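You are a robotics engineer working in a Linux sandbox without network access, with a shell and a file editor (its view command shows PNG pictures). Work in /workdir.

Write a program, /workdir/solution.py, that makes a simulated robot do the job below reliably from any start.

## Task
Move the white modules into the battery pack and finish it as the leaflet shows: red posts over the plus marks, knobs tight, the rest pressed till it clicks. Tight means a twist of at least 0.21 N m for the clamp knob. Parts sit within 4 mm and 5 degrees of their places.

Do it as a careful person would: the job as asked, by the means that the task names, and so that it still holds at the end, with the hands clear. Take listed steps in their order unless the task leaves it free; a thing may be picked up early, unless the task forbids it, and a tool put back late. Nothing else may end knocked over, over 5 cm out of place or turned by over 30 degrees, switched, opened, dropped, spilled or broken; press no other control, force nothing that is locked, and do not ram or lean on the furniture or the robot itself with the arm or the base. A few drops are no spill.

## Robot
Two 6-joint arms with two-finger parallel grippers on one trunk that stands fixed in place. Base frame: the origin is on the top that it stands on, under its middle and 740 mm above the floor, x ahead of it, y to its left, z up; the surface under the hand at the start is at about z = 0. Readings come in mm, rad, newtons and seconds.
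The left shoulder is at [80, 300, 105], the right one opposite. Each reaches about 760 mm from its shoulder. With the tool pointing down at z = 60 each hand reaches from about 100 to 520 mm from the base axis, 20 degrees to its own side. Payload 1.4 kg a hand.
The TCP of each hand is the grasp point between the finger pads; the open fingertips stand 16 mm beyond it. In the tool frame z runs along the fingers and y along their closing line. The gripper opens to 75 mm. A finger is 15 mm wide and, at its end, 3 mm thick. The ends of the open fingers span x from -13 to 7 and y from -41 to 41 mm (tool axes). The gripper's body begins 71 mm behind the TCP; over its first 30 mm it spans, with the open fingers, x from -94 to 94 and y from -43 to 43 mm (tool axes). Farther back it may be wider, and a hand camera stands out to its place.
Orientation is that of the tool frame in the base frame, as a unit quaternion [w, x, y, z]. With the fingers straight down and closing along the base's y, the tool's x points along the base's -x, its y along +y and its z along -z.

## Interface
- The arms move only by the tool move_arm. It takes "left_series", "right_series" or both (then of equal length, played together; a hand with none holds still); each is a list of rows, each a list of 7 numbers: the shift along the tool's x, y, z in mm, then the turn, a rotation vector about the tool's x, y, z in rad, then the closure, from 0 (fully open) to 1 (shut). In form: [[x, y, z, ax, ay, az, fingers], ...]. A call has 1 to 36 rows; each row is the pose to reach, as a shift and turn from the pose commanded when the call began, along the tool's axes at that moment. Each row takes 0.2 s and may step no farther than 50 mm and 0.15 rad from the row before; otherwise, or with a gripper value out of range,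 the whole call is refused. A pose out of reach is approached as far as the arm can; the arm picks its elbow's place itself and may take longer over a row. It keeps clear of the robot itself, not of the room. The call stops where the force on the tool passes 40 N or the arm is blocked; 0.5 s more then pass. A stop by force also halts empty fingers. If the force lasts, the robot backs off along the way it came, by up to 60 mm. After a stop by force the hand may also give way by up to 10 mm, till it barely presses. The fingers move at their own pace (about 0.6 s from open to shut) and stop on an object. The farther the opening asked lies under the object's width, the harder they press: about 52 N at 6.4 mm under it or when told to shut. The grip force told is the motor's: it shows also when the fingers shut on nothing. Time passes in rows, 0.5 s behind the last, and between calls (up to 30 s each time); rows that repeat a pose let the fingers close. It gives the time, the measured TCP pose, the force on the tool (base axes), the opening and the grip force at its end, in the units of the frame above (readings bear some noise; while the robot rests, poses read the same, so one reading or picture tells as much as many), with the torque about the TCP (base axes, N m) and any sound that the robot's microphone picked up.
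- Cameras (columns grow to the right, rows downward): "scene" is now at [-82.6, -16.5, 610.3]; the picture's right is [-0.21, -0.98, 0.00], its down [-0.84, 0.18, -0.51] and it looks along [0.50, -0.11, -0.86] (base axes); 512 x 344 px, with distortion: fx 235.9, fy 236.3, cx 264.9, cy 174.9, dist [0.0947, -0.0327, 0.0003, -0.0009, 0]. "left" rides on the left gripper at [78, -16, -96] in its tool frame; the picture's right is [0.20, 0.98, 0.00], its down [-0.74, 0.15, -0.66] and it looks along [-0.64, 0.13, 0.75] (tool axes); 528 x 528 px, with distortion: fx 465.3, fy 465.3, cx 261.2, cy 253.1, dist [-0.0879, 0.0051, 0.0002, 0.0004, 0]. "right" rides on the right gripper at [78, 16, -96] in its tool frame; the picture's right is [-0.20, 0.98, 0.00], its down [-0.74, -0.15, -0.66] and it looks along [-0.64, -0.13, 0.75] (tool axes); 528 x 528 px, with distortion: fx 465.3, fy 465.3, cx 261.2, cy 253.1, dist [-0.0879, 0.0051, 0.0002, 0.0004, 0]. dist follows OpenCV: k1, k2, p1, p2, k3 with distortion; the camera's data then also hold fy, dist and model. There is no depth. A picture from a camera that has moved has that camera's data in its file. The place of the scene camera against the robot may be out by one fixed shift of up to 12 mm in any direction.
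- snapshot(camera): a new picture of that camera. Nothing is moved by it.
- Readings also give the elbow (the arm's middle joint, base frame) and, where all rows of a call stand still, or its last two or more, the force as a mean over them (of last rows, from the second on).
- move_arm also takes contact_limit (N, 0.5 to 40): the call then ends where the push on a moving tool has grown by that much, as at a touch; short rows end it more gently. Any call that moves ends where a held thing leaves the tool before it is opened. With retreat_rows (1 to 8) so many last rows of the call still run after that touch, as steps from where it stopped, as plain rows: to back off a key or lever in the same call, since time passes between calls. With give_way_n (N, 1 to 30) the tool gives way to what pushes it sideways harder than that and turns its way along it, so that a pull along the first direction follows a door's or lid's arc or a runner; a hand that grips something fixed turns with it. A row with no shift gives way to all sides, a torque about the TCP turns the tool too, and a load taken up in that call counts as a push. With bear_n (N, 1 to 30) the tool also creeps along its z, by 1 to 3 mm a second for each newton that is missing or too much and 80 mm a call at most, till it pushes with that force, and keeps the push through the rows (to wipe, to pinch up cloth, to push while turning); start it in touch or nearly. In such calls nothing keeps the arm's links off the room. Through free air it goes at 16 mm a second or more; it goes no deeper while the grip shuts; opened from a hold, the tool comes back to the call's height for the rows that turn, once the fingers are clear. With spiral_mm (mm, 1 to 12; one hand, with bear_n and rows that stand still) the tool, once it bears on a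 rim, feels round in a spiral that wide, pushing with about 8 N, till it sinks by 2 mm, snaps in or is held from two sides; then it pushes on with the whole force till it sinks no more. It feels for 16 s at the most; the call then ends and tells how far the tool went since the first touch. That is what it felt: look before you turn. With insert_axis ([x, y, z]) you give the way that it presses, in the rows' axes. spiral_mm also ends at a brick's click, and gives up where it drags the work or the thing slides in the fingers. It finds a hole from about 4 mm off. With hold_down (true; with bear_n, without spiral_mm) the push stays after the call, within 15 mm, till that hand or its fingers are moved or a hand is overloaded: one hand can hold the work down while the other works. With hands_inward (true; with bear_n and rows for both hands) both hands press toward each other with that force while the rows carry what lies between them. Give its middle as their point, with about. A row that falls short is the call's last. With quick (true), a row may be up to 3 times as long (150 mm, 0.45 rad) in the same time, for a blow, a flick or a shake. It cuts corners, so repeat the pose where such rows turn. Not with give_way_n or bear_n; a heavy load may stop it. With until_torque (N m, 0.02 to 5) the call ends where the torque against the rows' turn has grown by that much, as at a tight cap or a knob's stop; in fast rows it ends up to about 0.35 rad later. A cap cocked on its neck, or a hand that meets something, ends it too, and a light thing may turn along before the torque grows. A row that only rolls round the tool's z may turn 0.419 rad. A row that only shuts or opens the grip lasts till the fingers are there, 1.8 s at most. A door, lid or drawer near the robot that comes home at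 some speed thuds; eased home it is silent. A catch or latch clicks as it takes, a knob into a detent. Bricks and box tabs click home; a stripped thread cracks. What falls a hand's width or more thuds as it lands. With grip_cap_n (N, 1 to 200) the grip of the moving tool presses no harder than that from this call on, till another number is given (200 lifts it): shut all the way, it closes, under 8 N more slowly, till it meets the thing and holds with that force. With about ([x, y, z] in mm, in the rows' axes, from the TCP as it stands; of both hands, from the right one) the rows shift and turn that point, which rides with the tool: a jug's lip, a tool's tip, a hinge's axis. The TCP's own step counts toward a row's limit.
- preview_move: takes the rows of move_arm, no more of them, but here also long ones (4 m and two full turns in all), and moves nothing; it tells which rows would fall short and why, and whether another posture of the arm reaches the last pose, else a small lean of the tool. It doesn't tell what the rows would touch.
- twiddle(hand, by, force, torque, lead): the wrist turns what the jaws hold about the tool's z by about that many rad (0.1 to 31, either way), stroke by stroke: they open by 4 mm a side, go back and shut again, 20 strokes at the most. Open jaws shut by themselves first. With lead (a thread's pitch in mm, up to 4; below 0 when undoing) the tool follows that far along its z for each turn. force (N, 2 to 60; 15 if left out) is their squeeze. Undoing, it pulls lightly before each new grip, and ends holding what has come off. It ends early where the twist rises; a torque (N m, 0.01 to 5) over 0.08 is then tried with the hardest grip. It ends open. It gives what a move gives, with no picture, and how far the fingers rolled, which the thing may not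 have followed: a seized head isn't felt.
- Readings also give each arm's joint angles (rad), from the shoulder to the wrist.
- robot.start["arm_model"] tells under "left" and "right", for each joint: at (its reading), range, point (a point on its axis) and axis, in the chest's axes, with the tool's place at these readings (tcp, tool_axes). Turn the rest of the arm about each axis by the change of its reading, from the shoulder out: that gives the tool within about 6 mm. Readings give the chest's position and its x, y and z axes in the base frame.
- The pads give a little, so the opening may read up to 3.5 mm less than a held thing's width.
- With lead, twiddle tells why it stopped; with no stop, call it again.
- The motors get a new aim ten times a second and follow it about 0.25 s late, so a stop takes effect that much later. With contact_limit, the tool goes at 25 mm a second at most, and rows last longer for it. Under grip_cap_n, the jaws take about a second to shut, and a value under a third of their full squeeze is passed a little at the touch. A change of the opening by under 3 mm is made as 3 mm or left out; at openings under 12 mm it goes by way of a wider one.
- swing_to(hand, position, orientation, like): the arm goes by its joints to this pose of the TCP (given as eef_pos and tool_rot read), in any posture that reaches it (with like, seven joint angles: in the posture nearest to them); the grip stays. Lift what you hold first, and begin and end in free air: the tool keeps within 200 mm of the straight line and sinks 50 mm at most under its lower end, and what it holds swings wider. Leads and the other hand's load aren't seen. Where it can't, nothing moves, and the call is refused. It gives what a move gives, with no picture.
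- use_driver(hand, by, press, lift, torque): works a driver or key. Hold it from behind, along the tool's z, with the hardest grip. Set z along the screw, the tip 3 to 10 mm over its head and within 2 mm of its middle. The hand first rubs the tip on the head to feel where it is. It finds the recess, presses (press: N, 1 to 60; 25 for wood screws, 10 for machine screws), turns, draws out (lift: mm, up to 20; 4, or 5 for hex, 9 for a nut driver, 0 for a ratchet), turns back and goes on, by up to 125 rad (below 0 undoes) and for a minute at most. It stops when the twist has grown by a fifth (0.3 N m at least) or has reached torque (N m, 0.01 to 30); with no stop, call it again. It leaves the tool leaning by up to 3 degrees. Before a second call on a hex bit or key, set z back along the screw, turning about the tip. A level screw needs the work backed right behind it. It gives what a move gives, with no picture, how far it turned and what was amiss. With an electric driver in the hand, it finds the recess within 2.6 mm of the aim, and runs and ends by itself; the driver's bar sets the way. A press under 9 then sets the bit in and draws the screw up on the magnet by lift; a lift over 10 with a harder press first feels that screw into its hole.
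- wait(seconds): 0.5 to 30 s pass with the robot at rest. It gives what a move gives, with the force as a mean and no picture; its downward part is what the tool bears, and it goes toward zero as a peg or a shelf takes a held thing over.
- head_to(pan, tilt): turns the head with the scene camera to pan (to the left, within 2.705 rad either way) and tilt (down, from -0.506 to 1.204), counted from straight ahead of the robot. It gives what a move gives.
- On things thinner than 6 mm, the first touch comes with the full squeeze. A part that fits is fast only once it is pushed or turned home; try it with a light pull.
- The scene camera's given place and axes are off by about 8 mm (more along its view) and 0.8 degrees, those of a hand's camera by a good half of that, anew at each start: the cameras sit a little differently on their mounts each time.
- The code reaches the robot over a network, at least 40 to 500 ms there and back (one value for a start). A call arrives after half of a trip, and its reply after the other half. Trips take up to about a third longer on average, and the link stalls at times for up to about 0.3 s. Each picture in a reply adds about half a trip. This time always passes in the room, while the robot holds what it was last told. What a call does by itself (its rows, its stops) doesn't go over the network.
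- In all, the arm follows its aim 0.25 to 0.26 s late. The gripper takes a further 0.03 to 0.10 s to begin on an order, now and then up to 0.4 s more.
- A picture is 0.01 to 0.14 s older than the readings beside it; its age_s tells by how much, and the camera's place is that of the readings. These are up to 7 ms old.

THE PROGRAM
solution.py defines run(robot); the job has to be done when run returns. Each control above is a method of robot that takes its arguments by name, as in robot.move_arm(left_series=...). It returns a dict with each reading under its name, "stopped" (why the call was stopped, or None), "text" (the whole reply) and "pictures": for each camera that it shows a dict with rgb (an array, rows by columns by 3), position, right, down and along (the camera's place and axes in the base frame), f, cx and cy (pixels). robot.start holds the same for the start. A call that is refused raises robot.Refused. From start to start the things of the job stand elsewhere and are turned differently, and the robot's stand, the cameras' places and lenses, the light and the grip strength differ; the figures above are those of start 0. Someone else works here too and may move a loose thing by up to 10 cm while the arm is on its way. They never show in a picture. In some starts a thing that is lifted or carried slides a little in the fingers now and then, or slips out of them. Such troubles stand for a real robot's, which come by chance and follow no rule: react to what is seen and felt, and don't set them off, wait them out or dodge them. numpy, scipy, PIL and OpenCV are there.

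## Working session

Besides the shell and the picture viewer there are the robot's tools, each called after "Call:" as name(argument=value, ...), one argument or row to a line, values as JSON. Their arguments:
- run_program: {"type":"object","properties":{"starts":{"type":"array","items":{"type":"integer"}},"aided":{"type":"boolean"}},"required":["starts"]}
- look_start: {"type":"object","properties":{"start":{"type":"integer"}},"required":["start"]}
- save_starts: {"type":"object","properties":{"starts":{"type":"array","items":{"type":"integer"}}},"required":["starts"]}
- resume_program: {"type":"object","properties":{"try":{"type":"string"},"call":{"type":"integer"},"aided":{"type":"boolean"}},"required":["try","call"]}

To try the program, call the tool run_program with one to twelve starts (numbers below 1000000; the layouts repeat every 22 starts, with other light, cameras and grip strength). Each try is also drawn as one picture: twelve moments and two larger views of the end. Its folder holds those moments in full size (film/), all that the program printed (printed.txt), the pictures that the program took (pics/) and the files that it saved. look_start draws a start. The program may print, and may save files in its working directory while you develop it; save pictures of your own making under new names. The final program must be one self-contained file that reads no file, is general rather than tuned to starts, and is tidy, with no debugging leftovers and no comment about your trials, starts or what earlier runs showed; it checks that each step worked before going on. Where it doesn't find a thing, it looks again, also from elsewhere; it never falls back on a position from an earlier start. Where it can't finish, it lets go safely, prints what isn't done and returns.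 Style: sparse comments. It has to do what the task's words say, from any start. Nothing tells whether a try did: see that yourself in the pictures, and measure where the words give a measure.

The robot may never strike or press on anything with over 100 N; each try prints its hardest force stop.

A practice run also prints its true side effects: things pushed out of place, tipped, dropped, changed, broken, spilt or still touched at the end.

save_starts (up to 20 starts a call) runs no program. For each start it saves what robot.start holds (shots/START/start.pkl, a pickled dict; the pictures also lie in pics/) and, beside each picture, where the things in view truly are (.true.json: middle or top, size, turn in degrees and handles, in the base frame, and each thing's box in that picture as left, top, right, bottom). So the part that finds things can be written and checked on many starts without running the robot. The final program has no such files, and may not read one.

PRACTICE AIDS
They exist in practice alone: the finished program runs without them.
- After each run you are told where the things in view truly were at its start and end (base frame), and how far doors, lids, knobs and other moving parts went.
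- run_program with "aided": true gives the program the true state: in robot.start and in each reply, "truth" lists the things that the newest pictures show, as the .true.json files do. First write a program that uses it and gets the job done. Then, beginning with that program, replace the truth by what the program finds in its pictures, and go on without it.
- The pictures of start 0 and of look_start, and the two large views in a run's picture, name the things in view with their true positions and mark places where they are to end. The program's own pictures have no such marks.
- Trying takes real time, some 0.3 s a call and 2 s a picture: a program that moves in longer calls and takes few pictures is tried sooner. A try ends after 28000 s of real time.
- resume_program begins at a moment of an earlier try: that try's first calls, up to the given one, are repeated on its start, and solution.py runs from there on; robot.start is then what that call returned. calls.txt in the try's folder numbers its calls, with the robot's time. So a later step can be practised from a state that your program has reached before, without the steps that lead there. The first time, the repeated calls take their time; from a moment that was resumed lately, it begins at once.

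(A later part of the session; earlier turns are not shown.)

View /workdir/v/m.png

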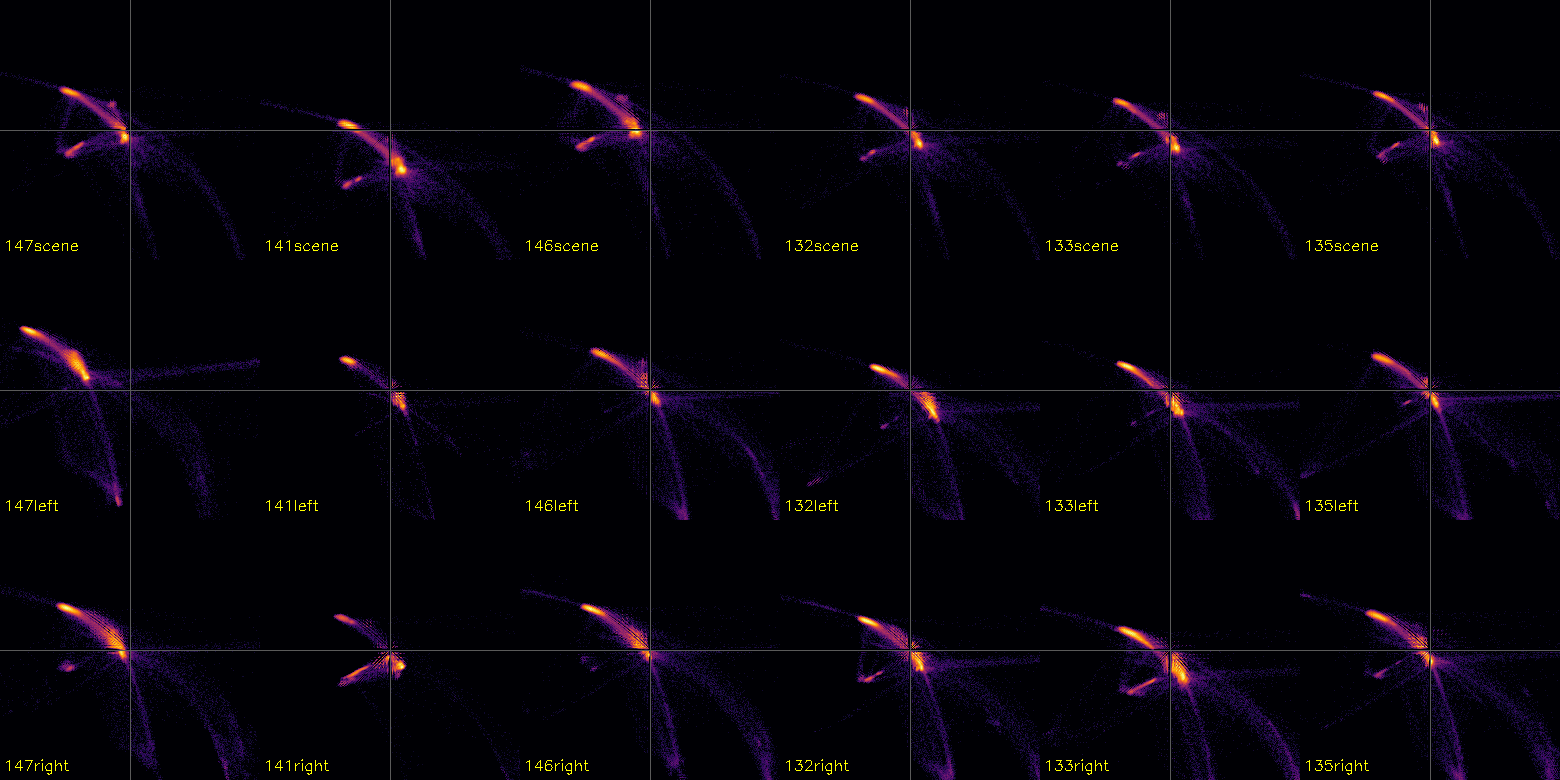

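```bash
cd /workdir; cat src/d_view.py; cat t108.py; cat t110.py
```

```text
# Pictures, and the edges that a shape shows in them.

TABLE_RGB = np.array([94.0, 125.0, 155.0])


def lookup(img, uv):
    uv = np.asarray(uv, np.float32)
    grid = uv.reshape(-1, 2)
    pad = -len(grid) % 256
    grid = np.vstack([grid, np.zeros((pad + 256 * (not len(grid)), 2), np.float32)]).reshape(-1, 256, 2)
    out = cv2.remap(img, grid, None, cv2.INTER_LINEAR, borderMode=cv2.BORDER_REPLICATE)
    return out.reshape(-1, *img.shape[2:])[:uv.size // 2].reshape(*uv.shape[:-1], *img.shape[2:])


def table_colour(rgb):
    """The median colour of the blue top and the share of the picture that it fills."""
    c = rgb[::4, ::4].reshape(-1, 3).astype(float) + 10
    u, v = np.log(c[:, 0] / c[:, 1]), np.log(c[:, 2] / c[:, 1])
    blue = (v - u > 0.3) & (u > -0.75) & (u < -0.08) & (v > 0.05) & (c[:, 1] > 55)
    return (np.median(c[blue], axis=0) - 10, blue.mean()) if blue.sum() > 50 else (TABLE_RGB, 0.0)


class View:
    def __init__(self, picture, table=None):
        rgb = np.ascontiguousarray(picture["rgb"], np.uint8)
        self.h, self.w = rgb.shape[:2]
        self.f = np.array([picture["f"], picture.get("fy", picture["f"])], float)
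        self.c = np.array([picture["cx"], picture["cy"]], float)
        self.K = np.array([[self.f[0], 0, self.c[0]], [0, self.f[1], self.c[1]], [0, 0, 1]])
        dist = np.asarray(picture.get("dist", np.zeros(5)), float)
        mx, my = cv2.initUndistortRectifyMap(self.K, dist, None, self.K, (self.w, self.h), cv2.CV_32FC1)
        self.valid = ((mx > 1) & (my > 1) & (mx < self.w - 2) & (my < self.h - 2)).astype(np.float32)
        self.valid[[0, 1, -2, -1]] = self.valid[:, [0, 1, -2, -1]] = 0
        gain = (TABLE_RGB / (table_colour(rgb)[0] if table is None else table)).astype(np.float32)
        self.rgb = cv2.remap(rgb.astype(np.float32), mx, my, cv2.INTER_CUBIC, borderMode=cv2.BORDER_REPLICATE) * gain
        c = np.maximum(cv2.GaussianBlur(self.rgb, (0, 0), 0.6), 0) + 10
        u, v = np.log(c[..., 0] / c[..., 1]), np.log(c[..., 2] / c[..., 1])
        burnt = cv2.remap(rgb.min(2), mx, my, cv2.INTER_LINEAR) > 235
        self.glare = 0.7 * (cv2.remap(rgb[..., :2].min(2), mx, my, cv2.INTER_LINEAR) > 225).astype(np.float32)
        self.hue, self.sat = np.degrees(np.arctan2(v, u)), np.where(burnt, 0, np.hypot(u, v))
        self.light = np.log(c.mean(2) / (TABLE_RGB.mean() + 10))
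        axes = np.column_stack([picture["right"], picture["down"], picture["along"]])
        left, _, right = np.linalg.svd(axes)
        self.told = pose(picture["position"], left @ right)
        rays = self.rays(np.stack(np.meshgrid(np.arange(self.w), np.arange(self.h)), -1))
        dip = -rays @ self.told[2, :3] / np.linalg.norm(rays, axis=-1)
        self.sheen = np.interp(dip, (0, 0.1, 0.25, 0.45), (0, 0.6, 0.5, 0)) * np.clip(1 + 3 * self.light, 0, 1)
        self.maps = {}

    def like(self, colour):
        """How well each pixel fits a colour, from 0 to 1; sheen pales bright colours at a grazing angle."""
        colour = COLOUR_NAMES[colour] if not isinstance(colour, str) else colour
        if colour not in self.maps:
            hue, spread, s0, s1, l0, l1 = COLOURS[colour]
            s1 = s1 + 0.5 * np.clip(0.7 - np.exp(self.light), 0, 0.25) * (colour == "dark")
            off = np.maximum(np.abs((self.hue - hue + 180) % 360 - 180) - spread, 0) / 7
            pale = np.maximum(np.maximum(s0 * (1 - self.sheen) - self.sat, self.sat - s1), 0) / (0.035 + 0.15 * s0)
            dim = np.maximum(np.maximum(math.log(l0 + 0.01) - self.light, self.light - math.log(l1)), 0) / 0.18
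            self.maps[colour] = np.exp(-0.5 * (off ** 2 + pale ** 2 + dim ** 2)).astype(np.float32)
        return self.maps[colour]

    def likes(self, colours, uv):
        out = np.ones(uv.shape[:-1], np.float32)
        for c in np.unique(colours):
            if c != ANY:
                out[colours == c] = lookup(np.maximum(self.like(c), self.glare) if c in METALS else self.like(c), uv[colours == c])
        return out

    def project(self, P):
        return P[..., :2] / np.maximum(P[..., 2:], 1.0) * self.f + self.c

    def rays(self, uv):
        uv = np.asarray(uv, float)
        return np.concatenate([(uv - self.c) / self.f, np.ones(uv.shape[:-1] + (1,))], -1)

    def on_level(self, camera, uv, z):
        d = self.rays(uv) @ camera[:3, :3].T
        return camera[:3, 3] + d * ((z - camera[2, 3]) / np.minimum(d[..., 2:], -0.02))


def cast(rays, camera, scene):
    """Inverse depth, colour and index of what rays (camera's frame) hit in scene, a list of (shape, pose)."""
    near = np.maximum(-(rays @ camera[2, :3]) / max(camera[2, 3], 1.0), 0)
    colour = np.where(near > 1 / 1100, TABLE, ANY)
    which = np.full(len(rays), -1)
    lengths = np.linalg.norm(rays, axis=1)
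    for k, (shape, T) in enumerate(scene):
        M = inv(T) @ camera
        to = (shape.middle - M[:3, 3]) @ M[:3, :3]
        gap = to @ to - shape.radius ** 2
        rows = np.flatnonzero(rays @ to > math.sqrt(gap) * lengths) if gap > 0 else np.arange(len(rays))
        if len(rows):
            w, solid = shape.cast(M[:3, 3], rays[rows] @ M[:3, :3].T)
            hit = w > near[rows]
            rows = rows[hit]
            near[rows], colour[rows], which[rows] = w[hit], shape.colours[solid[hit]], k
    return near, colour, which


class Edges:
    """Points on the edges that scene[index] shows, with their normals in the picture and the colours beside them."""

    def __init__(self, view, camera, scene, index, step=4.0, most=700, border=0):
        shape, T = scene[index]
        M = inv(camera) @ T
        front = shape.planes[:, :3] @ inv(M)[:3, 3] > shape.planes[:, 3]
        a, b, f1, f2, crease = shape.edges.T
        P = apply(M, shape.corners)
        ids = np.flatnonzero(((front[f1] != front[f2]) | (front[f1] & (crease > 0))) & (np.maximum(P[a, 2], P[b, 2]) > 30))
        A, B = P[a[ids]], P[b[ids]]
        za, zb = np.maximum(A[:, 2], 30), np.maximum(B[:, 2], 30)
        t0, t1 = (za - A[:, 2]) / (zb - A[:, 2] + 1e-9), 1 - (zb - B[:, 2]) / (za - B[:, 2] + 1e-9)
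        count = np.linalg.norm(view.project(A + t1[:, None] * (B - A)) - view.project(A + t0[:, None] * (B - A)), axis=1) / step
        count = np.where(count > 0.35, np.clip(np.round(count), 1, 400), 0).astype(int)
        k = np.repeat(np.arange(len(ids)), count)
        s = (np.arange(count.sum()) - (np.cumsum(count) - count)[k] + 0.5) / count[k]
        edge, t = ids[k], t0[k] + (t1 - t0)[k] * s * za[k] / (s * za[k] + (1 - s) * zb[k])
        along = P[b[edge]] - P[a[edge]]
        Q = P[a[edge]] + t[:, None] * along
        uv = view.project(Q)
        d = view.project(Q + 1e-3 * along) - uv
        normal = np.column_stack([-d[:, 1], d[:, 0]]) / (np.linalg.norm(d, axis=1, keepdims=True) + 1e-12)
        keep = (Q[:, 2] > 30) & (uv.min(1) > -border) & (uv[:, 0] < view.w + border) & (uv[:, 1] < view.h + border)
        keep = np.flatnonzero(keep if border else keep & (lookup(view.valid, uv) > 0.99))
        edge, t, Q, uv, normal = edge[keep], t[keep], Q[keep], uv[keep], normal[keep]

        reach = np.array([0, -0.7, 0.7, -2.2, 2.2])[:, None, None]
        near, colour, which = (v.reshape(5, -1) for v in cast(view.rays(uv + reach * normal).reshape(-1, 3), camera, scene))
        own = 1 / Q[:, 2]
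        kink = np.abs(near[1] + near[2] - 2 * own) * view.f[0] / (0.7 * own)
        keep = (near[0] < 1 / (Q[:, 2] - 0.3)) & ((which[1] == index) | (which[2] == index))
        keep &= (near[3:].max(0) < 1 / (Q[:, 2] - 4)) | np.all((which[3:] == index) | (near[3:] < own), axis=0)
        keep &= (colour[1] != colour[2]) | (kink > 0.5)
        keep &= (colour[3] != colour[4]) | (colour[1] == colour[2])
        keep &= (colour[1] == colour[3]) & (colour[2] == colour[4])
        keep = np.flatnonzero(keep)
        self.thinned = max(1.0, len(keep) / most)
        keep = keep[(np.arange(min(most, len(keep))) * self.thinned).astype(int)]
        self.edge, self.t, self.uv, self.normal = edge[keep], t[keep], uv[keep], normal[keep]
        self.points = apply(inv(M), Q[keep])
        self.left, self.right = colour[3, keep], colour[4, keep]
        self.telling = self.left != self.right
        self.length = step * self.thinned

    def __len__(self):
        return len(self.t)

    def search(self, view, reach, keep=3):
        """The likeliest places of each edge along its normal, and how well they fit."""
        s = np.arange(-reach - 3, reach + 3.1, 0.5)
        line = self.uv[:, None] + s[None, :, None] * self.normal[:, None]
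        aside = 1.2 * self.normal[:, None, ::-1] * (1, -1)
        rgb = (lookup(view.rgb, line) + lookup(view.rgb, line + aside) + lookup(view.rgb, line - aside)) / 3
        grad = np.linalg.norm(rgb[:, 7:-1 - 2] + rgb[:, 6:-2 - 2] - rgb[:, 4:-4 - 2] - rgb[:, 3:-5 - 2], axis=2) / 3
        line, s = line[:, 5:-5], s[6:-6]
        level = rgb[:, 6:-6].mean(2)
        before, here, after = grad[:, :-2], grad[:, 1:-1], grad[:, 2:]
        line = line[:, 1:-1]
        off = 2.5 * self.normal[:, None]
        score = (view.likes(self.left, line - off) + 0.02) * (view.likes(self.right, line + off) + 0.02)
        rising = np.sign(rgb[:, 8:-4].sum(2) - rgb[:, 4:-8].sum(2))
        score[rising * (SHADE[self.right] - SHADE[self.left])[:, None] == -2] = 0
        floor = (2.5 + 0.04 * level) ** 2
        score = score * here ** 2 / (here ** 2 + floor * np.where(self.telling, 4, 1)[:, None])
        score *= (here >= before) & (here > after) & (lookup(view.valid, line) > 0.99)
        place = s + 0.25 * np.clip((after - before) / np.maximum(2 * here - before - after, 1e-6), -1, 1)
        best = np.argsort(-score, axis=1)[:, :keep]
        self.found, self.score = np.take_along_axis(place, best, 1), np.take_along_axis(score, best, 1)
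        self.score[~self.telling] *= 0.5
        return self

    def errors(self, view, M, sigma):
        """The points in the camera's frame at pose M, how far each lies off its found edge, and its weight."""
        Q = apply(M, self.points)
        r = self.found - np.sum((view.project(Q) - self.uv) * self.normal, axis=1)[:, None]
        w = self.score * np.exp(-0.5 * (r / sigma) ** 2)
        total = w.sum(1)
        return Q, (w * r).sum(1) / (total + 1e-9), total / (total + 0.15)

    def jacobian(self, view, Q, about=0.0):
        """Derivatives of the errors by a shift and a turn of the points, in the camera's frame."""
        g = self.normal * view.f / Q[:, 2:]
        g = np.column_stack([g, -np.sum(g * Q[:, :2], axis=1) / Q[:, 2]])
        return np.hstack([g, np.cross(Q - about, g)])

    def agreement(self, view, uv, gap=2.5):
        """How well the colours beside the edges fit if these stand at uv (edges by guesses by 2), for each guess."""
        k = self.telling
        off = gap * self.normal[k][:, None]
        fit = view.likes(self.left[k], uv[k] - off) * view.likes(self.right[k], uv[k] + off)
        swapped = view.likes(self.left[k], uv[k] + off) * view.likes(self.right[k], uv[k] - off)
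        inside = lookup(view.valid, uv[k])
        return ((fit - 0.7 * swapped * fit) * inside).sum(0) / (0.5 * inside.sum(0) + 0.5 * k.sum() + 1e-6)
exec(open('devw.py').read())
seen=set();rows=[]
for d in sorted(glob.glob('runs/0*_start*'))[::-1]+sorted(glob.glob('shots/*')):
    s=d.split('start')[-1].split('/')[-1]
    if s in seen or not os.path.exists(d+'/pics/000_scene.png'): continue
    seen.add(s)
    for cam in ('scene','left','right'):
        rgb=cv2.imread(d+'/pics/000_%s.png'%cam)[...,::-1]
        c=cv2.blur(rgb,(3,3))[::4,::4].reshape(-1,3).astype(float)+10
        u,v=np.log(c[:,0]/c[:,1]),np.log(c[:,2]/c[:,1])
        col,share=table_colour(rgb)
        k=(v-u>np.percentile(v-u,85)-0.06)&(c[:,1]>55)
        rows.append((s,cam,share,np.median(u[k]),np.median(v[k]),np.median(c[k,1]),np.log((col[0]+10)/(col[1]+10)),np.log((col[2]+10)/(col[1]+10))))
print(len(seen))
for cam in ('scene','left','right'):
    R=[r for r in rows if r[1]==cam]
    A=np.array([r[2:] for r in R]);print(cam);print(np.percentile(A,[0,2,10,50,90,98,100],axis=0))
    for r in sorted(R,key=lambda r:r[2])[:6]: print(r[0],np.array(r[2:]))
pickle.dump(rows,open('v/casts.pkl','wb'))
exec(open('devw.py').read())
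# (u,v) histograms per camera over the first pictures of some runs
ims=[]
for run in ('056_start147','056_start141','056_start146','052_start132','052_start133','053_start135'):
    row=[]
    for cam in ('scene','left','right'):
        P=sorted(glob.glob('runs/%s/pics/*_%s.png'%(run,cam)),key=lambda p:int(os.path.basename(p).split('_')[0]))[:8]
        H=np.zeros((260,260),np.float32)
        for p in P:
            rgb=cv2.imread(p)[...,::-1]
            c=cv2.blur(rgb,(5,5))[::3,::3].reshape(-1,3).astype(float)+10
            c=c[(c[:,1]>45)&(c.max(1)<255)]
            u,v=np.log(c[:,0]/c[:,1]),np.log(c[:,2]/c[:,1])
            H+=np.histogram2d(-v,u,260,[[-.65,.65],[-.65,.65]])[0]
        im=cv2.applyColorMap((255*np.clip(np.log(1+H)/np.log(H.max()),0,1)).astype(np.uint8),cv2.COLORMAP_INFERNO)
        im[130,:]=im[:,130]=90
        cv2.putText(im,run[9:]+cam,(3,250),0,0.5,(0,255,255),1);row.append(im)
    ims.append(np.vstack(row))
cv2.imwrite('v/m.png',np.hstack(ims))
```

```bash
cd /workdir; cat src/f_find.py
```

```text
# Finding things in a picture by their colours.

def rests_period(kind, rest):
    return kind.period if abs(rest[2, 2]) > 0.9 else 2 * math.pi


class Finder:
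    def __init__(self, world, ground, eye, view):
        self.ground, self.eye, self.view = ground, eye, view
        self.lifts = {FRAME: (14, 0) if world.all(REST) else (14,), SPACER: (6, 0)}
        self.cell = 1 if eye == "scene" else 3
        columns, rows = np.meshgrid(np.arange(0, view.w, self.cell), np.arange(0, view.h, self.cell))
        self.uv = np.stack([columns, rows], -1).astype(np.float32)
        self.rays = view.rays(self.uv).reshape(-1, 3)
        self.camera = world.camera(eye)[0]
        self.near = np.zeros(columns.shape, np.float32)
        self.known = np.full(columns.shape, -1)
        self.cover(world.scene(eye))

    def cover(self, scene):
        near, colour, which = (v.reshape(self.near.shape) for v in cast(self.rays, self.camera, scene))
        hit = (which >= 0) & (near > self.near)
        self.near[hit], self.known[hit] = near[hit], colour[hit]

    def seeds(self, kind, most):
        """Middles of the patches of a kind's colour that nothing known accounts for."""
        view, level = self.view, apply(kind.rests[0], kind.anchor)[2]
        ground = view.on_level(self.camera, self.uv, level)
        depth = (ground - self.camera[:3, 3]) @ self.camera[:3, 2]
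        usable = self.ground.holds(ground) & (depth < (1200 if self.eye == "scene" else 620))
        taken = cv2.dilate((self.known >= 0).astype(np.uint8), np.ones((3, 3), np.uint8)) > 0
        like = (view.like(kind.colour) * view.valid)[::self.cell, ::self.cell] * usable * ~taken
        patch = min(kind.shape.radius * 0.35, 40) if kind not in (CHASSIS, MODULE) else 12
        size = patch * view.f[0] / np.median(depth[usable]) / self.cell if usable.any() else 1
        around = cv2.GaussianBlur(view.like(kind.colour)[::self.cell, ::self.cell].copy(), (0, 0), 3 * max(size, 1))
        like = cv2.GaussianBlur(like, (0, 0), max(size, 1)) - around * (kind.shape.radius < 60)
        reach = 2 * int(max(size, 1.5)) + 1
        rows, columns = np.nonzero((like >= cv2.dilate(like, np.ones((reach, reach), np.uint8))) & (like > 0.1))
        order = np.argsort(-like[rows, columns])[:most]
        return ground[rows[order], columns[order]]

    def match(self, kind, poses, slide):
        """The best of these poses, each shifted in the picture by up to slide (mm): its score and the pose."""
        view, camera, shape = self.view, self.camera, kind.shape
        into = inv(camera)
        middle = apply(into @ poses[0], shape.middle)
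        corners = np.vstack([apply(into @ T, shape.hull) for T in poses])
        if corners[:, 2].min() < 40:
            return -1.0, poses[0]
        uv = view.project(corners)
        step = max(shape.radius * view.f[0] / middle[2] / (30 if shape.radius > 100 else 17), 0.7)
        pad = int(slide * view.f[0] / middle[2] / step) + 1
        low, count = uv.min(0) - (3 + pad) * step, np.minimum(np.ptp(uv, axis=0) / step, 150).astype(int) + 7 + 2 * pad
        grid = low + step * np.stack(np.meshgrid(np.arange(count[0]), np.arange(count[1])), -1)
        hidden = lookup(self.near, grid / self.cell)
        shown = lookup(view.valid, grid) * (hidden < 1 / (middle[2] + 0.2 * shape.radius))
        table = lookup(view.like("table"), grid)
        inside = {c: shown * ((lookup(view.like(c), grid) if c != ANY else 0.7 - 0.7 * table) * 1.3 - 0.3 - 0.7 * table)
                  for c in np.unique(shape.colours)}
        main = np.bincount(shape.colours, [np.prod(np.sort(np.ptp(s.corners, axis=0))[1:]) for s in shape.solids]).argmax()
        around = shown * (hidden == 0) * (table - (lookup(view.like(main), grid) if main != ANY else 0))
        inner = grid[pad:-pad, pad:-pad]
        rays, best = view.rays(inner).reshape(-1, 3), (-1.0, poses[0])
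        for T in poses:
            M = inv(T) @ camera
            near, solid = (v.reshape(inner.shape[:2]) for v in shape.cast(M[:3, 3], rays @ M[:3, :3].T))
            body = near > 0
            ring = (cv2.dilate(body.astype(np.uint8), np.ones((5, 5), np.uint8)) > 0) & ~body
            total, weights = 0.0, 1e-6
            for evidence, mask in [(around, ring)] + [(inside[c], body & (shape.colours[solid] == c)) for c in inside]:
                if mask.any():
                    weight = math.sqrt(mask.sum())
                    total = total + cv2.matchTemplate(evidence.astype(np.float32), mask.astype(np.float32), cv2.TM_CCORR) / weight
                    weights += weight
            if body.any() and total.max() / weights > best[0]:
                shift = (np.array(np.unravel_index(total.argmax(), total.shape))[::-1] - pad) * step
                centre = apply(T, shape.middle)
                there = view.on_level(camera, view.project(apply(into, centre)) + shift, centre[2])
                best = (float(total.max() / weights), shifted(T, there - centre))
        return best

    def guess(self, kind, seed, rest):
        period = rests_period(kind, rest)
        stride = min(0.3, 14 / kind.shape.radius)
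        yaws = np.linspace(0, period, math.ceil(period / stride), endpoint=False)
        anchor, eye = apply(rest, kind.anchor), self.camera[:3, 3]
        seed = eye + (seed - eye) * (anchor[2] - eye[2]) / (seed[2] - eye[2])
        poses = [flat(*seed[:2], yaw) @ pose((-anchor[0], -anchor[1], 0)) @ rest for yaw in yaws]
        score, T = self.match(kind, poses, 20 if kind in (CHASSIS, MODULE) else 0.7 * kind.shape.radius)
        if score > 0.1:
            centre = pose(apply(T, kind.shape.middle) * (1, 1, 0))
            turns = np.linspace(-1, 1, 7) * min(stride, period / 2) if period > 0.1 else [0]
            score, T = self.match(kind, [centre @ flat(0, 0, a) @ inv(centre) @ T for a in turns], 0.12 * kind.shape.radius)
        return score, T

    def leaflet(self):
        """The leaflet's pose by its lower edge: paper behind it, table before it and beside its ends."""
        def strip(x0, x1, y0, y1):
            return np.array([(x, y, 0) for x in np.linspace(x0, x1, 9) for y in (y0, y1)])

        view, into = self.view, inv(self.camera)
        taken = cv2.dilate((self.known >= 0).astype(np.float32), np.ones((3, 3), np.uint8))
        paper, table = view.like("paper") * view.valid * (1 - taken), np.maximum(view.like("table") * view.valid, 0.7 * taken)
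        parts = ((paper, strip(-200, 200, 5, 14)), (table, strip(-200, 200, -14, -7)), (table, strip(224, 250, -4, 12)),
                 (table, strip(-250, -224, -4, 12)), (paper, strip(170, 200, 5, 14)), (paper, strip(-200, -170, 5, 14)),
                 (1 - table, strip(-190, 190, 50, 110)))
        places = np.stack(np.meshgrid(np.arange(330, 740, 4), np.arange(-520, 521, 8), 0), -1).reshape(-1, 1, 3)
        best = (0.0, None)
        for yaw in np.arange(-0.5, 0.51, 0.04) - math.pi / 2:
            score, left = np.ones(len(places)), np.arange(len(places))
            for evidence, points in parts:
                uv = view.project(apply(into, places[left] + points @ rz(yaw).T))
                score[left] *= 0.15 + 0.85 * lookup(evidence, uv).mean(1)
                left = left[score[left] > max(best[0], 0.02)]
            if len(left):
                k = left[score[left].argmax()]
                best = (float(score[k]), flat(*places[k, 0, :2], yaw))
        return best

    def guesses(self, kind, least, fallen):
        if kind is LEAFLET:
            found = [self.leaflet()] if self.eye == "scene" else []
        else:
            rests = [shifted(rest, (0, 0, lift)) for rest in kind.rests for lift in self.lifts.get(kind, (0,))]
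            found = [self.guess(kind, seed, rest) for seed in self.seeds(kind, 6 + kind.count) for rest in rests + kind.falls * fallen]
        return [guess for guess in found if guess[0] > least]


class Glimpse:
    """What a close view shows of a part's colours where nothing known has them."""

    def __init__(self, finder, shape):
        self.view, self.camera, self.near, self.cell, self.shape = finder.view, finder.camera, finder.near.copy(), finder.cell, shape
        self.uv, known = finder.uv.reshape(-1, 2), finder.known.ravel()
        expected = np.where(known >= 0, known, np.where(finder.ground.holds(self.view.on_level(self.camera, self.uv, 0)), TABLE, ANY))
        usual = np.where(expected == ANY, 0.85, np.maximum(self.view.likes(expected, self.uv), 0.3)).astype(np.float32)
        self.novelty = {c: ((self.view.likes(np.full(len(usual), c), self.uv) - usual) * lookup(self.view.valid, self.uv)).reshape(self.near.shape)
                        for c in np.unique(shape.skin[2])}

    def places(self, rng, R):
        """For each turn, a middle at which some point of the part would lie in line with a new patch of its colour."""
        points, _, colours = self.shape.skin
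        weight = np.ravel([cv2.GaussianBlur(e.clip(0), (0, 0), 2) ** 3 + 1e-9 for e in self.novelty.values()]).reshape(len(self.novelty), -1)
        weight = (weight / np.sqrt(weight.sum(1, keepdims=True))).astype(float)
        colour, cell = np.divmod(rng.choice(weight.size, len(R), p=weight.ravel() / weight.sum()), weight.shape[1])
        counts = np.unique(colours, return_counts=True)[1]
        k = np.argsort(colours)[(np.cumsum(counts) - counts)[colour] + rng.integers(0, counts[colour])]
        offsets = np.einsum("nij,nj->ni", R, points[k])
        return self.view.on_level(self.camera, self.uv[cell], rng.uniform(5, 100, (len(R), 1)) + offsets[:, 2:]) - offsets

    def explained(self, R, centres):
        """For many turns and middles of the part: how much of it would show, weighted by its fit and plain."""
        points, normals, colours = self.shape.skin
        R = (R.transpose(0, 2, 1) @ self.camera[:3, :3]).astype(np.float32)
        Q = points @ R + apply(inv(self.camera), centres).astype(np.float32)[:, None]
        depth, uv = np.maximum(Q[..., 2], 60), self.view.project(Q)
        area = np.maximum(-np.sum(normals @ R * Q, axis=2), 0) / depth * (300 / depth) ** 2
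        area *= (lookup(self.near, uv / self.cell) < 1 / (depth - 4)) * lookup(self.view.valid, uv)
        fit = sum(np.sum(area[:, colours == c] * lookup(e, uv[:, colours == c] / self.cell), axis=1) for c, e in self.novelty.items())
        return np.array([fit, area.sum(1)]) / len(points)


def settled(shape, R, centres, relief):
    """Lets a shape sink onto the relief from many turns and middles; gives these as they come to rest."""
    slopes = np.stack(np.meshgrid(*[np.arange(-2, 3, dtype=np.float32)] * 2), -1).reshape(-1, 2)
    for step in (0.2, 0.07, 0.025):
        P = shape.skin[0][:150] @ R.transpose(0, 2, 1).astype(np.float32)
        need = relief(P[..., :2] + centres[:, None, :2]) - P[..., 2]
        heights = (need[:, None] - step * slopes @ P[..., :2].transpose(0, 2, 1)).max(2)
        a, b = step * slopes[(heights + step * np.abs(slopes).sum(1)).argmin(1)].T
        R = Rotation.from_rotvec(np.column_stack([np.arctan(b), -np.arctan(a), 0 * a])).as_matrix() @ R
    return R, np.column_stack([centres[:, :2], heights.min(1)])


def perches(kind, glimpses, relief, rng):
    """Guesses for a part that has dropped onto other things: poses in which it could rest there, bred by their fit."""
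    shape, rests = kind.shape, np.array(kind.rests + kind.falls)[:, :3, :3]
    way = rng.integers(0, len(rests), 12000)
    R = Rotation.from_euler("z", rng.uniform(0, 2 * math.pi, (len(way), 1))).as_matrix() @ rests[way]
    centres = np.vstack([glimpse.places(rng, share) for glimpse, share in zip(glimpses, np.array_split(R, len(glimpses)))])
    for age, scale in enumerate(0.2 * 0.8 ** np.arange(11)):
        if age < 6:
            R, centres = settled(shape, R, centres, relief)
        fit, area = sum(glimpse.explained(R, centres) for glimpse in glimpses)
        order = np.argsort(10 * (centres[:, 2] > 125) - fit)
        best = [order[way[order] == k][:int(2000 * scale) // len(rests)] for k in range(len(rests))]
        guesses = [(float(fit[k] / max(area[k], 0.5)), pose(centres[k], R[k]) @ pose(-shape.middle)) for k, *_ in best if fit[k] > 0.6 * fit.max()]
        R, centres, way = (np.concatenate([values[np.concatenate(best)]] * 8) for values in (R, centres, way))
        noise = rng.normal(size=(len(way), 6)) * scale * (np.arange(len(way)) >= len(way) // 8)[:, None]
        R, centres = Rotation.from_rotvec(noise[:, 3:] * (age > 4, age > 4, 2)).as_matrix() @ R, centres + shape.radius * noise[:, :3]
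    return guesses


class Ground:
    """Where the table has been seen, in cells of 10 mm."""

    def __init__(self):
        self.points = np.stack(np.meshgrid(np.arange(-150, 851, 10.0), np.arange(-950, 951, 10.0), 0.0), -1)[:, :, 0]
        self.table = np.zeros(self.points.shape[:2], bool)
        self.bare, self.outline = self.table.copy(), self.table.astype(np.uint8)

    def under(self, scene):
        mask = np.zeros(self.table.shape, np.uint8)
        for shape, T in scene:
            for solid in shape.solids if shape is TRUNK else [shape]:
                cells = (apply(T, solid.corners) - self.points[0, 0])[:, :2] / 10
                cv2.fillConvexPoly(mask, cv2.convexHull(np.round(cells).astype(np.int32)), 1)
        return mask

    def note(self, view, camera, scene):
        Q = apply(inv(camera), self.points)
        bare = (Q[..., 2] > 50) & (Q[..., 2] < 1200) & (lookup(view.like("table") * view.valid, view.project(Q)) > 0.6)
        self.bare |= bare
        self.table |= bare | (cv2.dilate(self.under(scene), np.ones((3, 3), np.uint8)) > 0)
        cells = cv2.findNonZero(cv2.morphologyEx(self.table.astype(np.uint8), cv2.MORPH_OPEN, np.ones((5, 5), np.uint8)))
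        if cells is not None:
            cv2.fillConvexPoly(self.outline, cv2.convexHull(cells), 1)

    def holds(self, P):
        return lookup(cv2.erode(self.outline, np.ones((3, 3), np.uint8)), (P - self.points[0, 0])[..., :2] / 10) > 0

    def relief(self, scene):
        """A function that gives the height of the scene at places on the table."""
        low, high, far = self.points[0, 0, :2], self.points[-1, -1, :2], 30000.0
        grid = np.stack(np.meshgrid(*(np.arange(a, b, 2.5) for a, b in zip(low, high)), far), -1)[:, :, 0]
        near = cast(grid.reshape(-1, 3) * (1, -1, 1) / far, pose((0, 0, far), rx(math.pi)), scene)[0]
        heights = (far - 1 / near).reshape(grid.shape[:2]).astype(np.float32)
        return lambda P: lookup(heights, (P - low) / 2.5)

    def near(self, point, reach):
        return np.exp(-np.sum((self.points - point)[..., :2] ** 2, axis=-1) / reach ** 2)

    def room(self, obstacles):
        free = cv2.morphologyEx(self.table.astype(np.uint8), cv2.MORPH_CLOSE, np.ones((2, 2), np.uint8)) & ~self.under(obstacles)
        return 10 * cv2.distanceTransform(free, cv2.DIST_L2, 5)

    def unexplained(self, scene):
        """For each cell, how much table about it has neither been seen bare nor lies by something known."""
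        known = cv2.dilate(self.under(scene), np.ones((3, 3), np.uint8))
        open_cells = cv2.erode(self.outline, np.ones((5, 5), np.uint8)) & ~known & ~self.bare
        return cv2.GaussianBlur(open_cells.astype(np.float32), (0, 0), 3)


LARGE = (CHASSIS, FRAME, MODULE, FULL_RACK)
SEARCH_ORDER = ((CHASSIS,), (FRAME, MODULE, FULL_RACK), (LEAFLET,), (LINK, PLUG, MONITOR, KNOB), (STAND,), (SPACER, RED_CAP, BLACK_CAP))


class Eyes:
    def __init__(self, robot, world):
        self.robot, self.world, self.ground = robot, world, Ground()
        self.tables, self.leads = {eye: [] for eye in world.at}, []
        self.last_seen, self.lost, self.glimpses = {}, set(), {}

    def view_of(self, eye, picture):
        colour, share = table_colour(picture["rgb"])
        if share > 0.12:
            self.tables[eye].append(colour)
        view = View(picture, np.median(self.tables[eye], axis=0) if self.tables[eye] else colour)
        self.world.aim(eye, view)
        return view

    def take(self, eye):
        return self.view_of(eye, self.robot.snapshot(camera=eye)["pictures"][eye])

    def lose(self, thing, fallen=True):
        if thing in self.world.things:
            self.world.remove(thing)
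        self.last_seen[thing.kind], self.glimpses[thing.kind] = thing.T[:3, 3], []
        self.lost |= {thing.kind} if fallen else set()
        self.ground.bare &= self.ground.near(thing.T[:3, 3], 170) < 0.37

    def drop_guesses(self):
        """Forgets what rests on the head's camera as it was before the hands' cameras corrected it."""
        self.leads, self.ground.bare[:] = [], False
        for leaflet in self.world.all(LEAFLET):
            self.world.remove(leaflet)

    def lacks(self, kind):
        if kind in (FULL_RACK, SPACER) and bool(self.world.all(RACK)) != (kind is SPACER):
            return False
        return len(self.world.all(kind)) < kind.count

    def missing(self):
        return [kind for group in SEARCH_ORDER for kind in group if self.lacks(kind)]

    def shown(self, eye, view, thing):
        """The share of a thing that should show in a picture, and how much of that shows bare table instead."""
        camera, T = self.world.camera(eye)[0], self.world.where(thing)
        Q = apply(inv(camera) @ T, thing.shape.hull)
        uv = view.project(Q)
        if Q[:, 2].max() < 30 or np.any(uv.max(0) < 0) or np.any(uv.min(0) > (view.w, view.h)):
            return 0.0, 0.0
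        low, high = np.maximum(uv.min(0), -300), np.minimum(uv.max(0), 830)
        uv = np.stack(np.meshgrid(*np.linspace(low, high, 22).T), -1).reshape(-1, 2)
        uv = uv[cast(view.rays(uv), camera, [(thing.shape, T)])[2] == 0]
        if not len(uv):
            return 0.0, 0.0
        free = (cast(view.rays(uv), camera, self.world.scene(eye))[2] == self.world.things.index(thing)) * lookup(view.valid, uv)
        return float(free.mean()), float(free @ lookup(view.like("table"), uv) / (free.sum() + 1))

    def in_range(self, eye, things, farthest):
        camera, order = self.world.camera(eye)[0], []
        for thing in things:
            x, y, z = apply(inv(camera) @ self.world.where(thing), thing.shape.middle)
            if z < farthest + thing.shape.radius and max(abs(x), abs(y)) < (1.15 if eye == "scene" else 0.6) * z + 1.3 * thing.shape.radius:
                order.append(thing)
        return sorted(order, key=lambda t: KINDS.index(t.kind))

    def track(self, eye, view, things, farthest=520):
        """Fits the things that are in range; gives those that fit."""
        return [t for t in self.in_range(eye, things, farthest) if self.world.fit(eye, view, t)]

    def look(self, eye, view=None):
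        """Takes in a picture: known things are fitted, those that have gone are dropped, missing ones are sought."""
        view, world = view or self.take(eye), self.world
        farthest = 520 if eye in HANDS else 1100
        known = [t for t in world.things if t.kind is not LEAFLET and not t.hand]
        fitted = self.track(eye, view, known, farthest)
        for thing in self.in_range(eye, known, farthest):
            if thing in fitted:
                thing.support = min(thing.support + (eye in HANDS), 3)
            elif thing.loose or thing.kind is STAND:
                share, bare = self.shown(eye, view, thing)
                thing.support -= eye in HANDS and share > 0.6
                if share > 0.5 and bare > 0.55:
                    self.lose(thing)
                elif thing.support < 0:
                    dbg('DISPROVED', thing, thing.T[:3, 3]) #dbg
                    self.lose(thing, fallen=False)
        self.ground.note(view, world.camera(eye)[0], [(t.shape, t.T) for t in world.things if not t.hand])
        fitted += self.discover(eye, view)
        for thing in fitted if eye in HANDS else ():
            if thing.kind is STAND:
                self.orient(eye, view, thing)
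        return fitted

    def merit(self, eye, view, thing, T):
        """How well a thing's edges would fit a picture at that pose; nothing is taken in."""
        state, P = self.world.state(), self.world.P.copy()
        thing.T = T
        merit = self.world.fit(eye, view, thing, spread(3, 3), 0.2) or 0.0
        self.world.set_state(state)
        self.world.P = P
        return merit

    def orient(self, eye, view, stand):
        """The stand's ends look much alike, so every close view has a vote on which is which."""
        turned = stand.T @ flat(0, 0, math.pi)
        stand.votes += self.merit(eye, view, stand, stand.T) - self.merit(eye, view, stand, turned)
        if stand.votes < 0:
            dbg('stand votes %.2f' % stand.votes) #dbg
            stand.T, stand.votes = turned, -stand.votes

    def find_ends(self, eye, view, frame):
        """The frame's long edges fit wherever it lies along them, so its ends are sought by their colour."""
        x, shifts, camera = fan(280, 4), fan(96, 4), self.world.camera(eye)[0]
        Q = apply(inv(camera) @ self.world.where(frame), np.stack(np.meshgrid(x, (-21, 0, 21), 8), -1).reshape(-1, 3))
        uv, others = view.project(Q), [entry for entry in self.world.scene(eye) if entry[0] is not frame.shape]
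        steep = -Q @ camera[2, :3] > 0.55 * np.linalg.norm(Q, axis=1)
        free = (cast(view.rays(uv), camera, others)[0] * Q[:, 2] < 1.01) * lookup(view.valid, uv) * (Q[:, 2] > 40) * steep
        brass = (free * lookup(view.like("brass") - np.maximum(view.like("table"), view.like("dark")), uv)).reshape(3, -1)
        off = np.abs(x - shifts[:, None])
        scores = (off < 176) @ (brass[0] + brass[2]) + (np.abs(off - STUD) < 16) @ brass[1] - 0.04 * np.abs(shifts)
        dbg('ends %.0f gain %.1f' % (shifts[scores.argmax()], scores.max() - scores[len(shifts) // 2])) #dbg
        if scores.max() > scores[len(shifts) // 2] + 5:
            frame.T = frame.T @ pose((shifts[scores.argmax()], 0, 0))
            self.world.loosen(frame.at, spread(5 * np.abs(frame.T[:3, 0]), 0))
            self.world.fit(eye, view, frame)

    def is_upended(self, eye, view, thing):
        """Whether a fallen link or cap has turned out to be the other way up; only the holes in its foot tell."""
        M, circle = inv(self.world.camera(eye)[0]) @ self.world.where(thing), np.array([rz(a)[0] for a in np.arange(12) * math.pi / 6])
        facing = -unit(apply(M, thing.shape.middle)) @ M[:3, 2]
        for x in thing.kind.holes if thing.dropped and abs(facing) > 0.4 else ():
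            uv = view.project(apply(M, np.array([2.5 * circle, 7.3 * circle]) + (x, 0, thing.shape.high[2] * (facing > 0))))
            which = cast(view.rays(uv).reshape(-1, 3), self.world.camera(eye)[0], self.world.scene(eye))[2].reshape(2, -1)
            free = (which == self.world.things.index(thing)) & (lookup(view.valid, uv) > 0.99)
            if free.sum(1).min() > 7:
                light, sat = ([np.median(ring[used]) for ring, used in zip(lookup(image, uv), free)] for image in (view.light, view.sat))
                hollow = light[0] < light[1] - 0.12 and sat[0] > 0.4 * sat[1] - 0.1
                thing.votes += abs(facing) * (1 if hollow == (facing < 0) else -1)
                dbg('holes facing %.2f light %.2f %.2f sat %.2f %.2f votes %.2f' % (facing, *light, *sat, thing.votes)) #dbg
        upended = thing.votes < 0
        if upended:
            thing.T, thing.votes, thing.fallen = thing.T @ pose(2 * thing.shape.middle, rx(math.pi)), -thing.votes, True
        return upended

    def merit_of_guess(self, eye, view, kind, T, doubt):
        thing = self.world.add(kind, T, doubt)
        merit = self.merit(eye, view, thing, T)
        self.world.remove(thing)
        return merit

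    def rating(self, eye, view, score, T, kind):
        """How likely a guess is: by its colours, from near by also by its edges, and less so if it has the part fallen over."""
        if eye in HANDS and score > 0.25 and kind.falls:
            score += 1.3 * self.merit_of_guess(eye, view, kind, T, LYING)
        return score - 0.12 * kind.has_fallen(T)

    def discover(self, eye, view):
        finder, found = Finder(self.world, self.ground, eye, view) if self.missing() else None, []
        for group in SEARCH_ORDER:
            guesses = [(*guess, kind) for kind in group if self.lacks(kind) for guess in finder.guesses(kind, 0.15, kind in self.lost)]
            for score, T, kind in sorted(guesses, key=lambda guess: -self.rating(eye, view, *guess)):
                if self.lacks(kind) and (kind is LEAFLET or self.is_vacant(kind, T)):
                    plain = score > 0.25 if eye in HANDS or kind is LEAFLET else score > 0.42 and kind in LARGE
                    if kind is STAND:
                        plain = plain and score > 0.5 and np.linalg.norm((T - finder.camera)[:3, 3]) < 420
                    new = self.confirm(eye, view, kind, T) if plain else []
                    if new:
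                        finder.cover([(thing.shape, thing.T) for thing in new])
                    elif kind is not LEAFLET:
                        self.leads.append((kind, T, score))
                    found += new
        for kind in (kind for kind in self.missing() if kind in self.lost and kind.mass and eye in HANDS):
            found += self.discover_perched(finder, kind)
        return found

    def discover_perched(self, finder, kind):
        glimpses = self.glimpses[kind] = self.glimpses.get(kind, [])[-5:] + [Glimpse(finder, kind.shape)]
        relief = self.ground.relief([(t.shape, t.T) for t in self.world.things if not t.hand] + [(TRUNK, np.eye(4))])
        guesses = [guess for guess in perches(kind, glimpses, relief, self.world.rng) if guess[0] > 0.08]
        for score, T in sorted(guesses, key=lambda guess: -guess[0] - self.merit_of_guess(finder.eye, finder.view, kind, guess[1], PERCHED))[:1]:
            new = self.confirm(finder.eye, finder.view, kind, T, PERCHED) if score > 0.2 else []
            dbg('perched', kind.name, '%.2f' % score, apply(T, kind.shape.middle), T[2, :3], new) #dbg
            self.leads.append((kind, T, 2 * score))
            return new
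        return []

    def is_vacant(self, kind, T, overlap=10.0, without=None):
        others = [(t.shape, t.T) for t in self.world.things if not t.hand and t.kind is not LEAFLET and t is not without]
        centre = apply(T, kind.shape.middle)[None]
        return all(gap_between(kind.shape, T, shape, at, 1) > -overlap and shape.distance(apply(inv(at), centre), 1) > 0
                   for shape, at in others + [(TRUNK, np.eye(4))])

    def confirm(self, eye, view, kind, T, doubt=None):
        """Adds a thing where its edges bear the guess out, with what belongs to it."""
        world = self.world
        thing = world.add(kind, T, doubt if doubt is not None else LYING if kind in (MONITOR, PLUG) or T[2, 2] < 0.9 else ON_TABLE)
        thing.fallen, thing.dropped = kind.has_fallen(T), kind in self.lost
        if kind is LEAFLET:
            return [thing]
        least = (0.5 if eye in HANDS else 0.35) + 0.03 * thing.fallen
        shows = self.shown(eye, view, thing)[0] > (0.4 if kind in LARGE else 0.6) + 0.15 * thing.fallen
        if not shows or not world.fit(eye, view, thing, spread(3, 3), least) or not self.is_vacant(kind, thing.T, 4.5, thing):
            world.remove(thing)
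            return []
        like, tight = world.place(thing), spread((1, 1, 0.1), (0.2, 0.2, 0.7))
        if kind is FULL_RACK:
            spacers = [world.add(SPACER, thing.T @ slot, tight, like) for slot in SLOTS]
            rack = world.add(RACK, thing.T, tight, world.place(thing))
            world.remove(thing)
            return spacers + [rack]
        if kind is FRAME and not world.all(REST):
            return [thing, world.add(REST, shifted(thing.T, (0, 0, -14)), 3 * tight, like)]
        return [thing]
```

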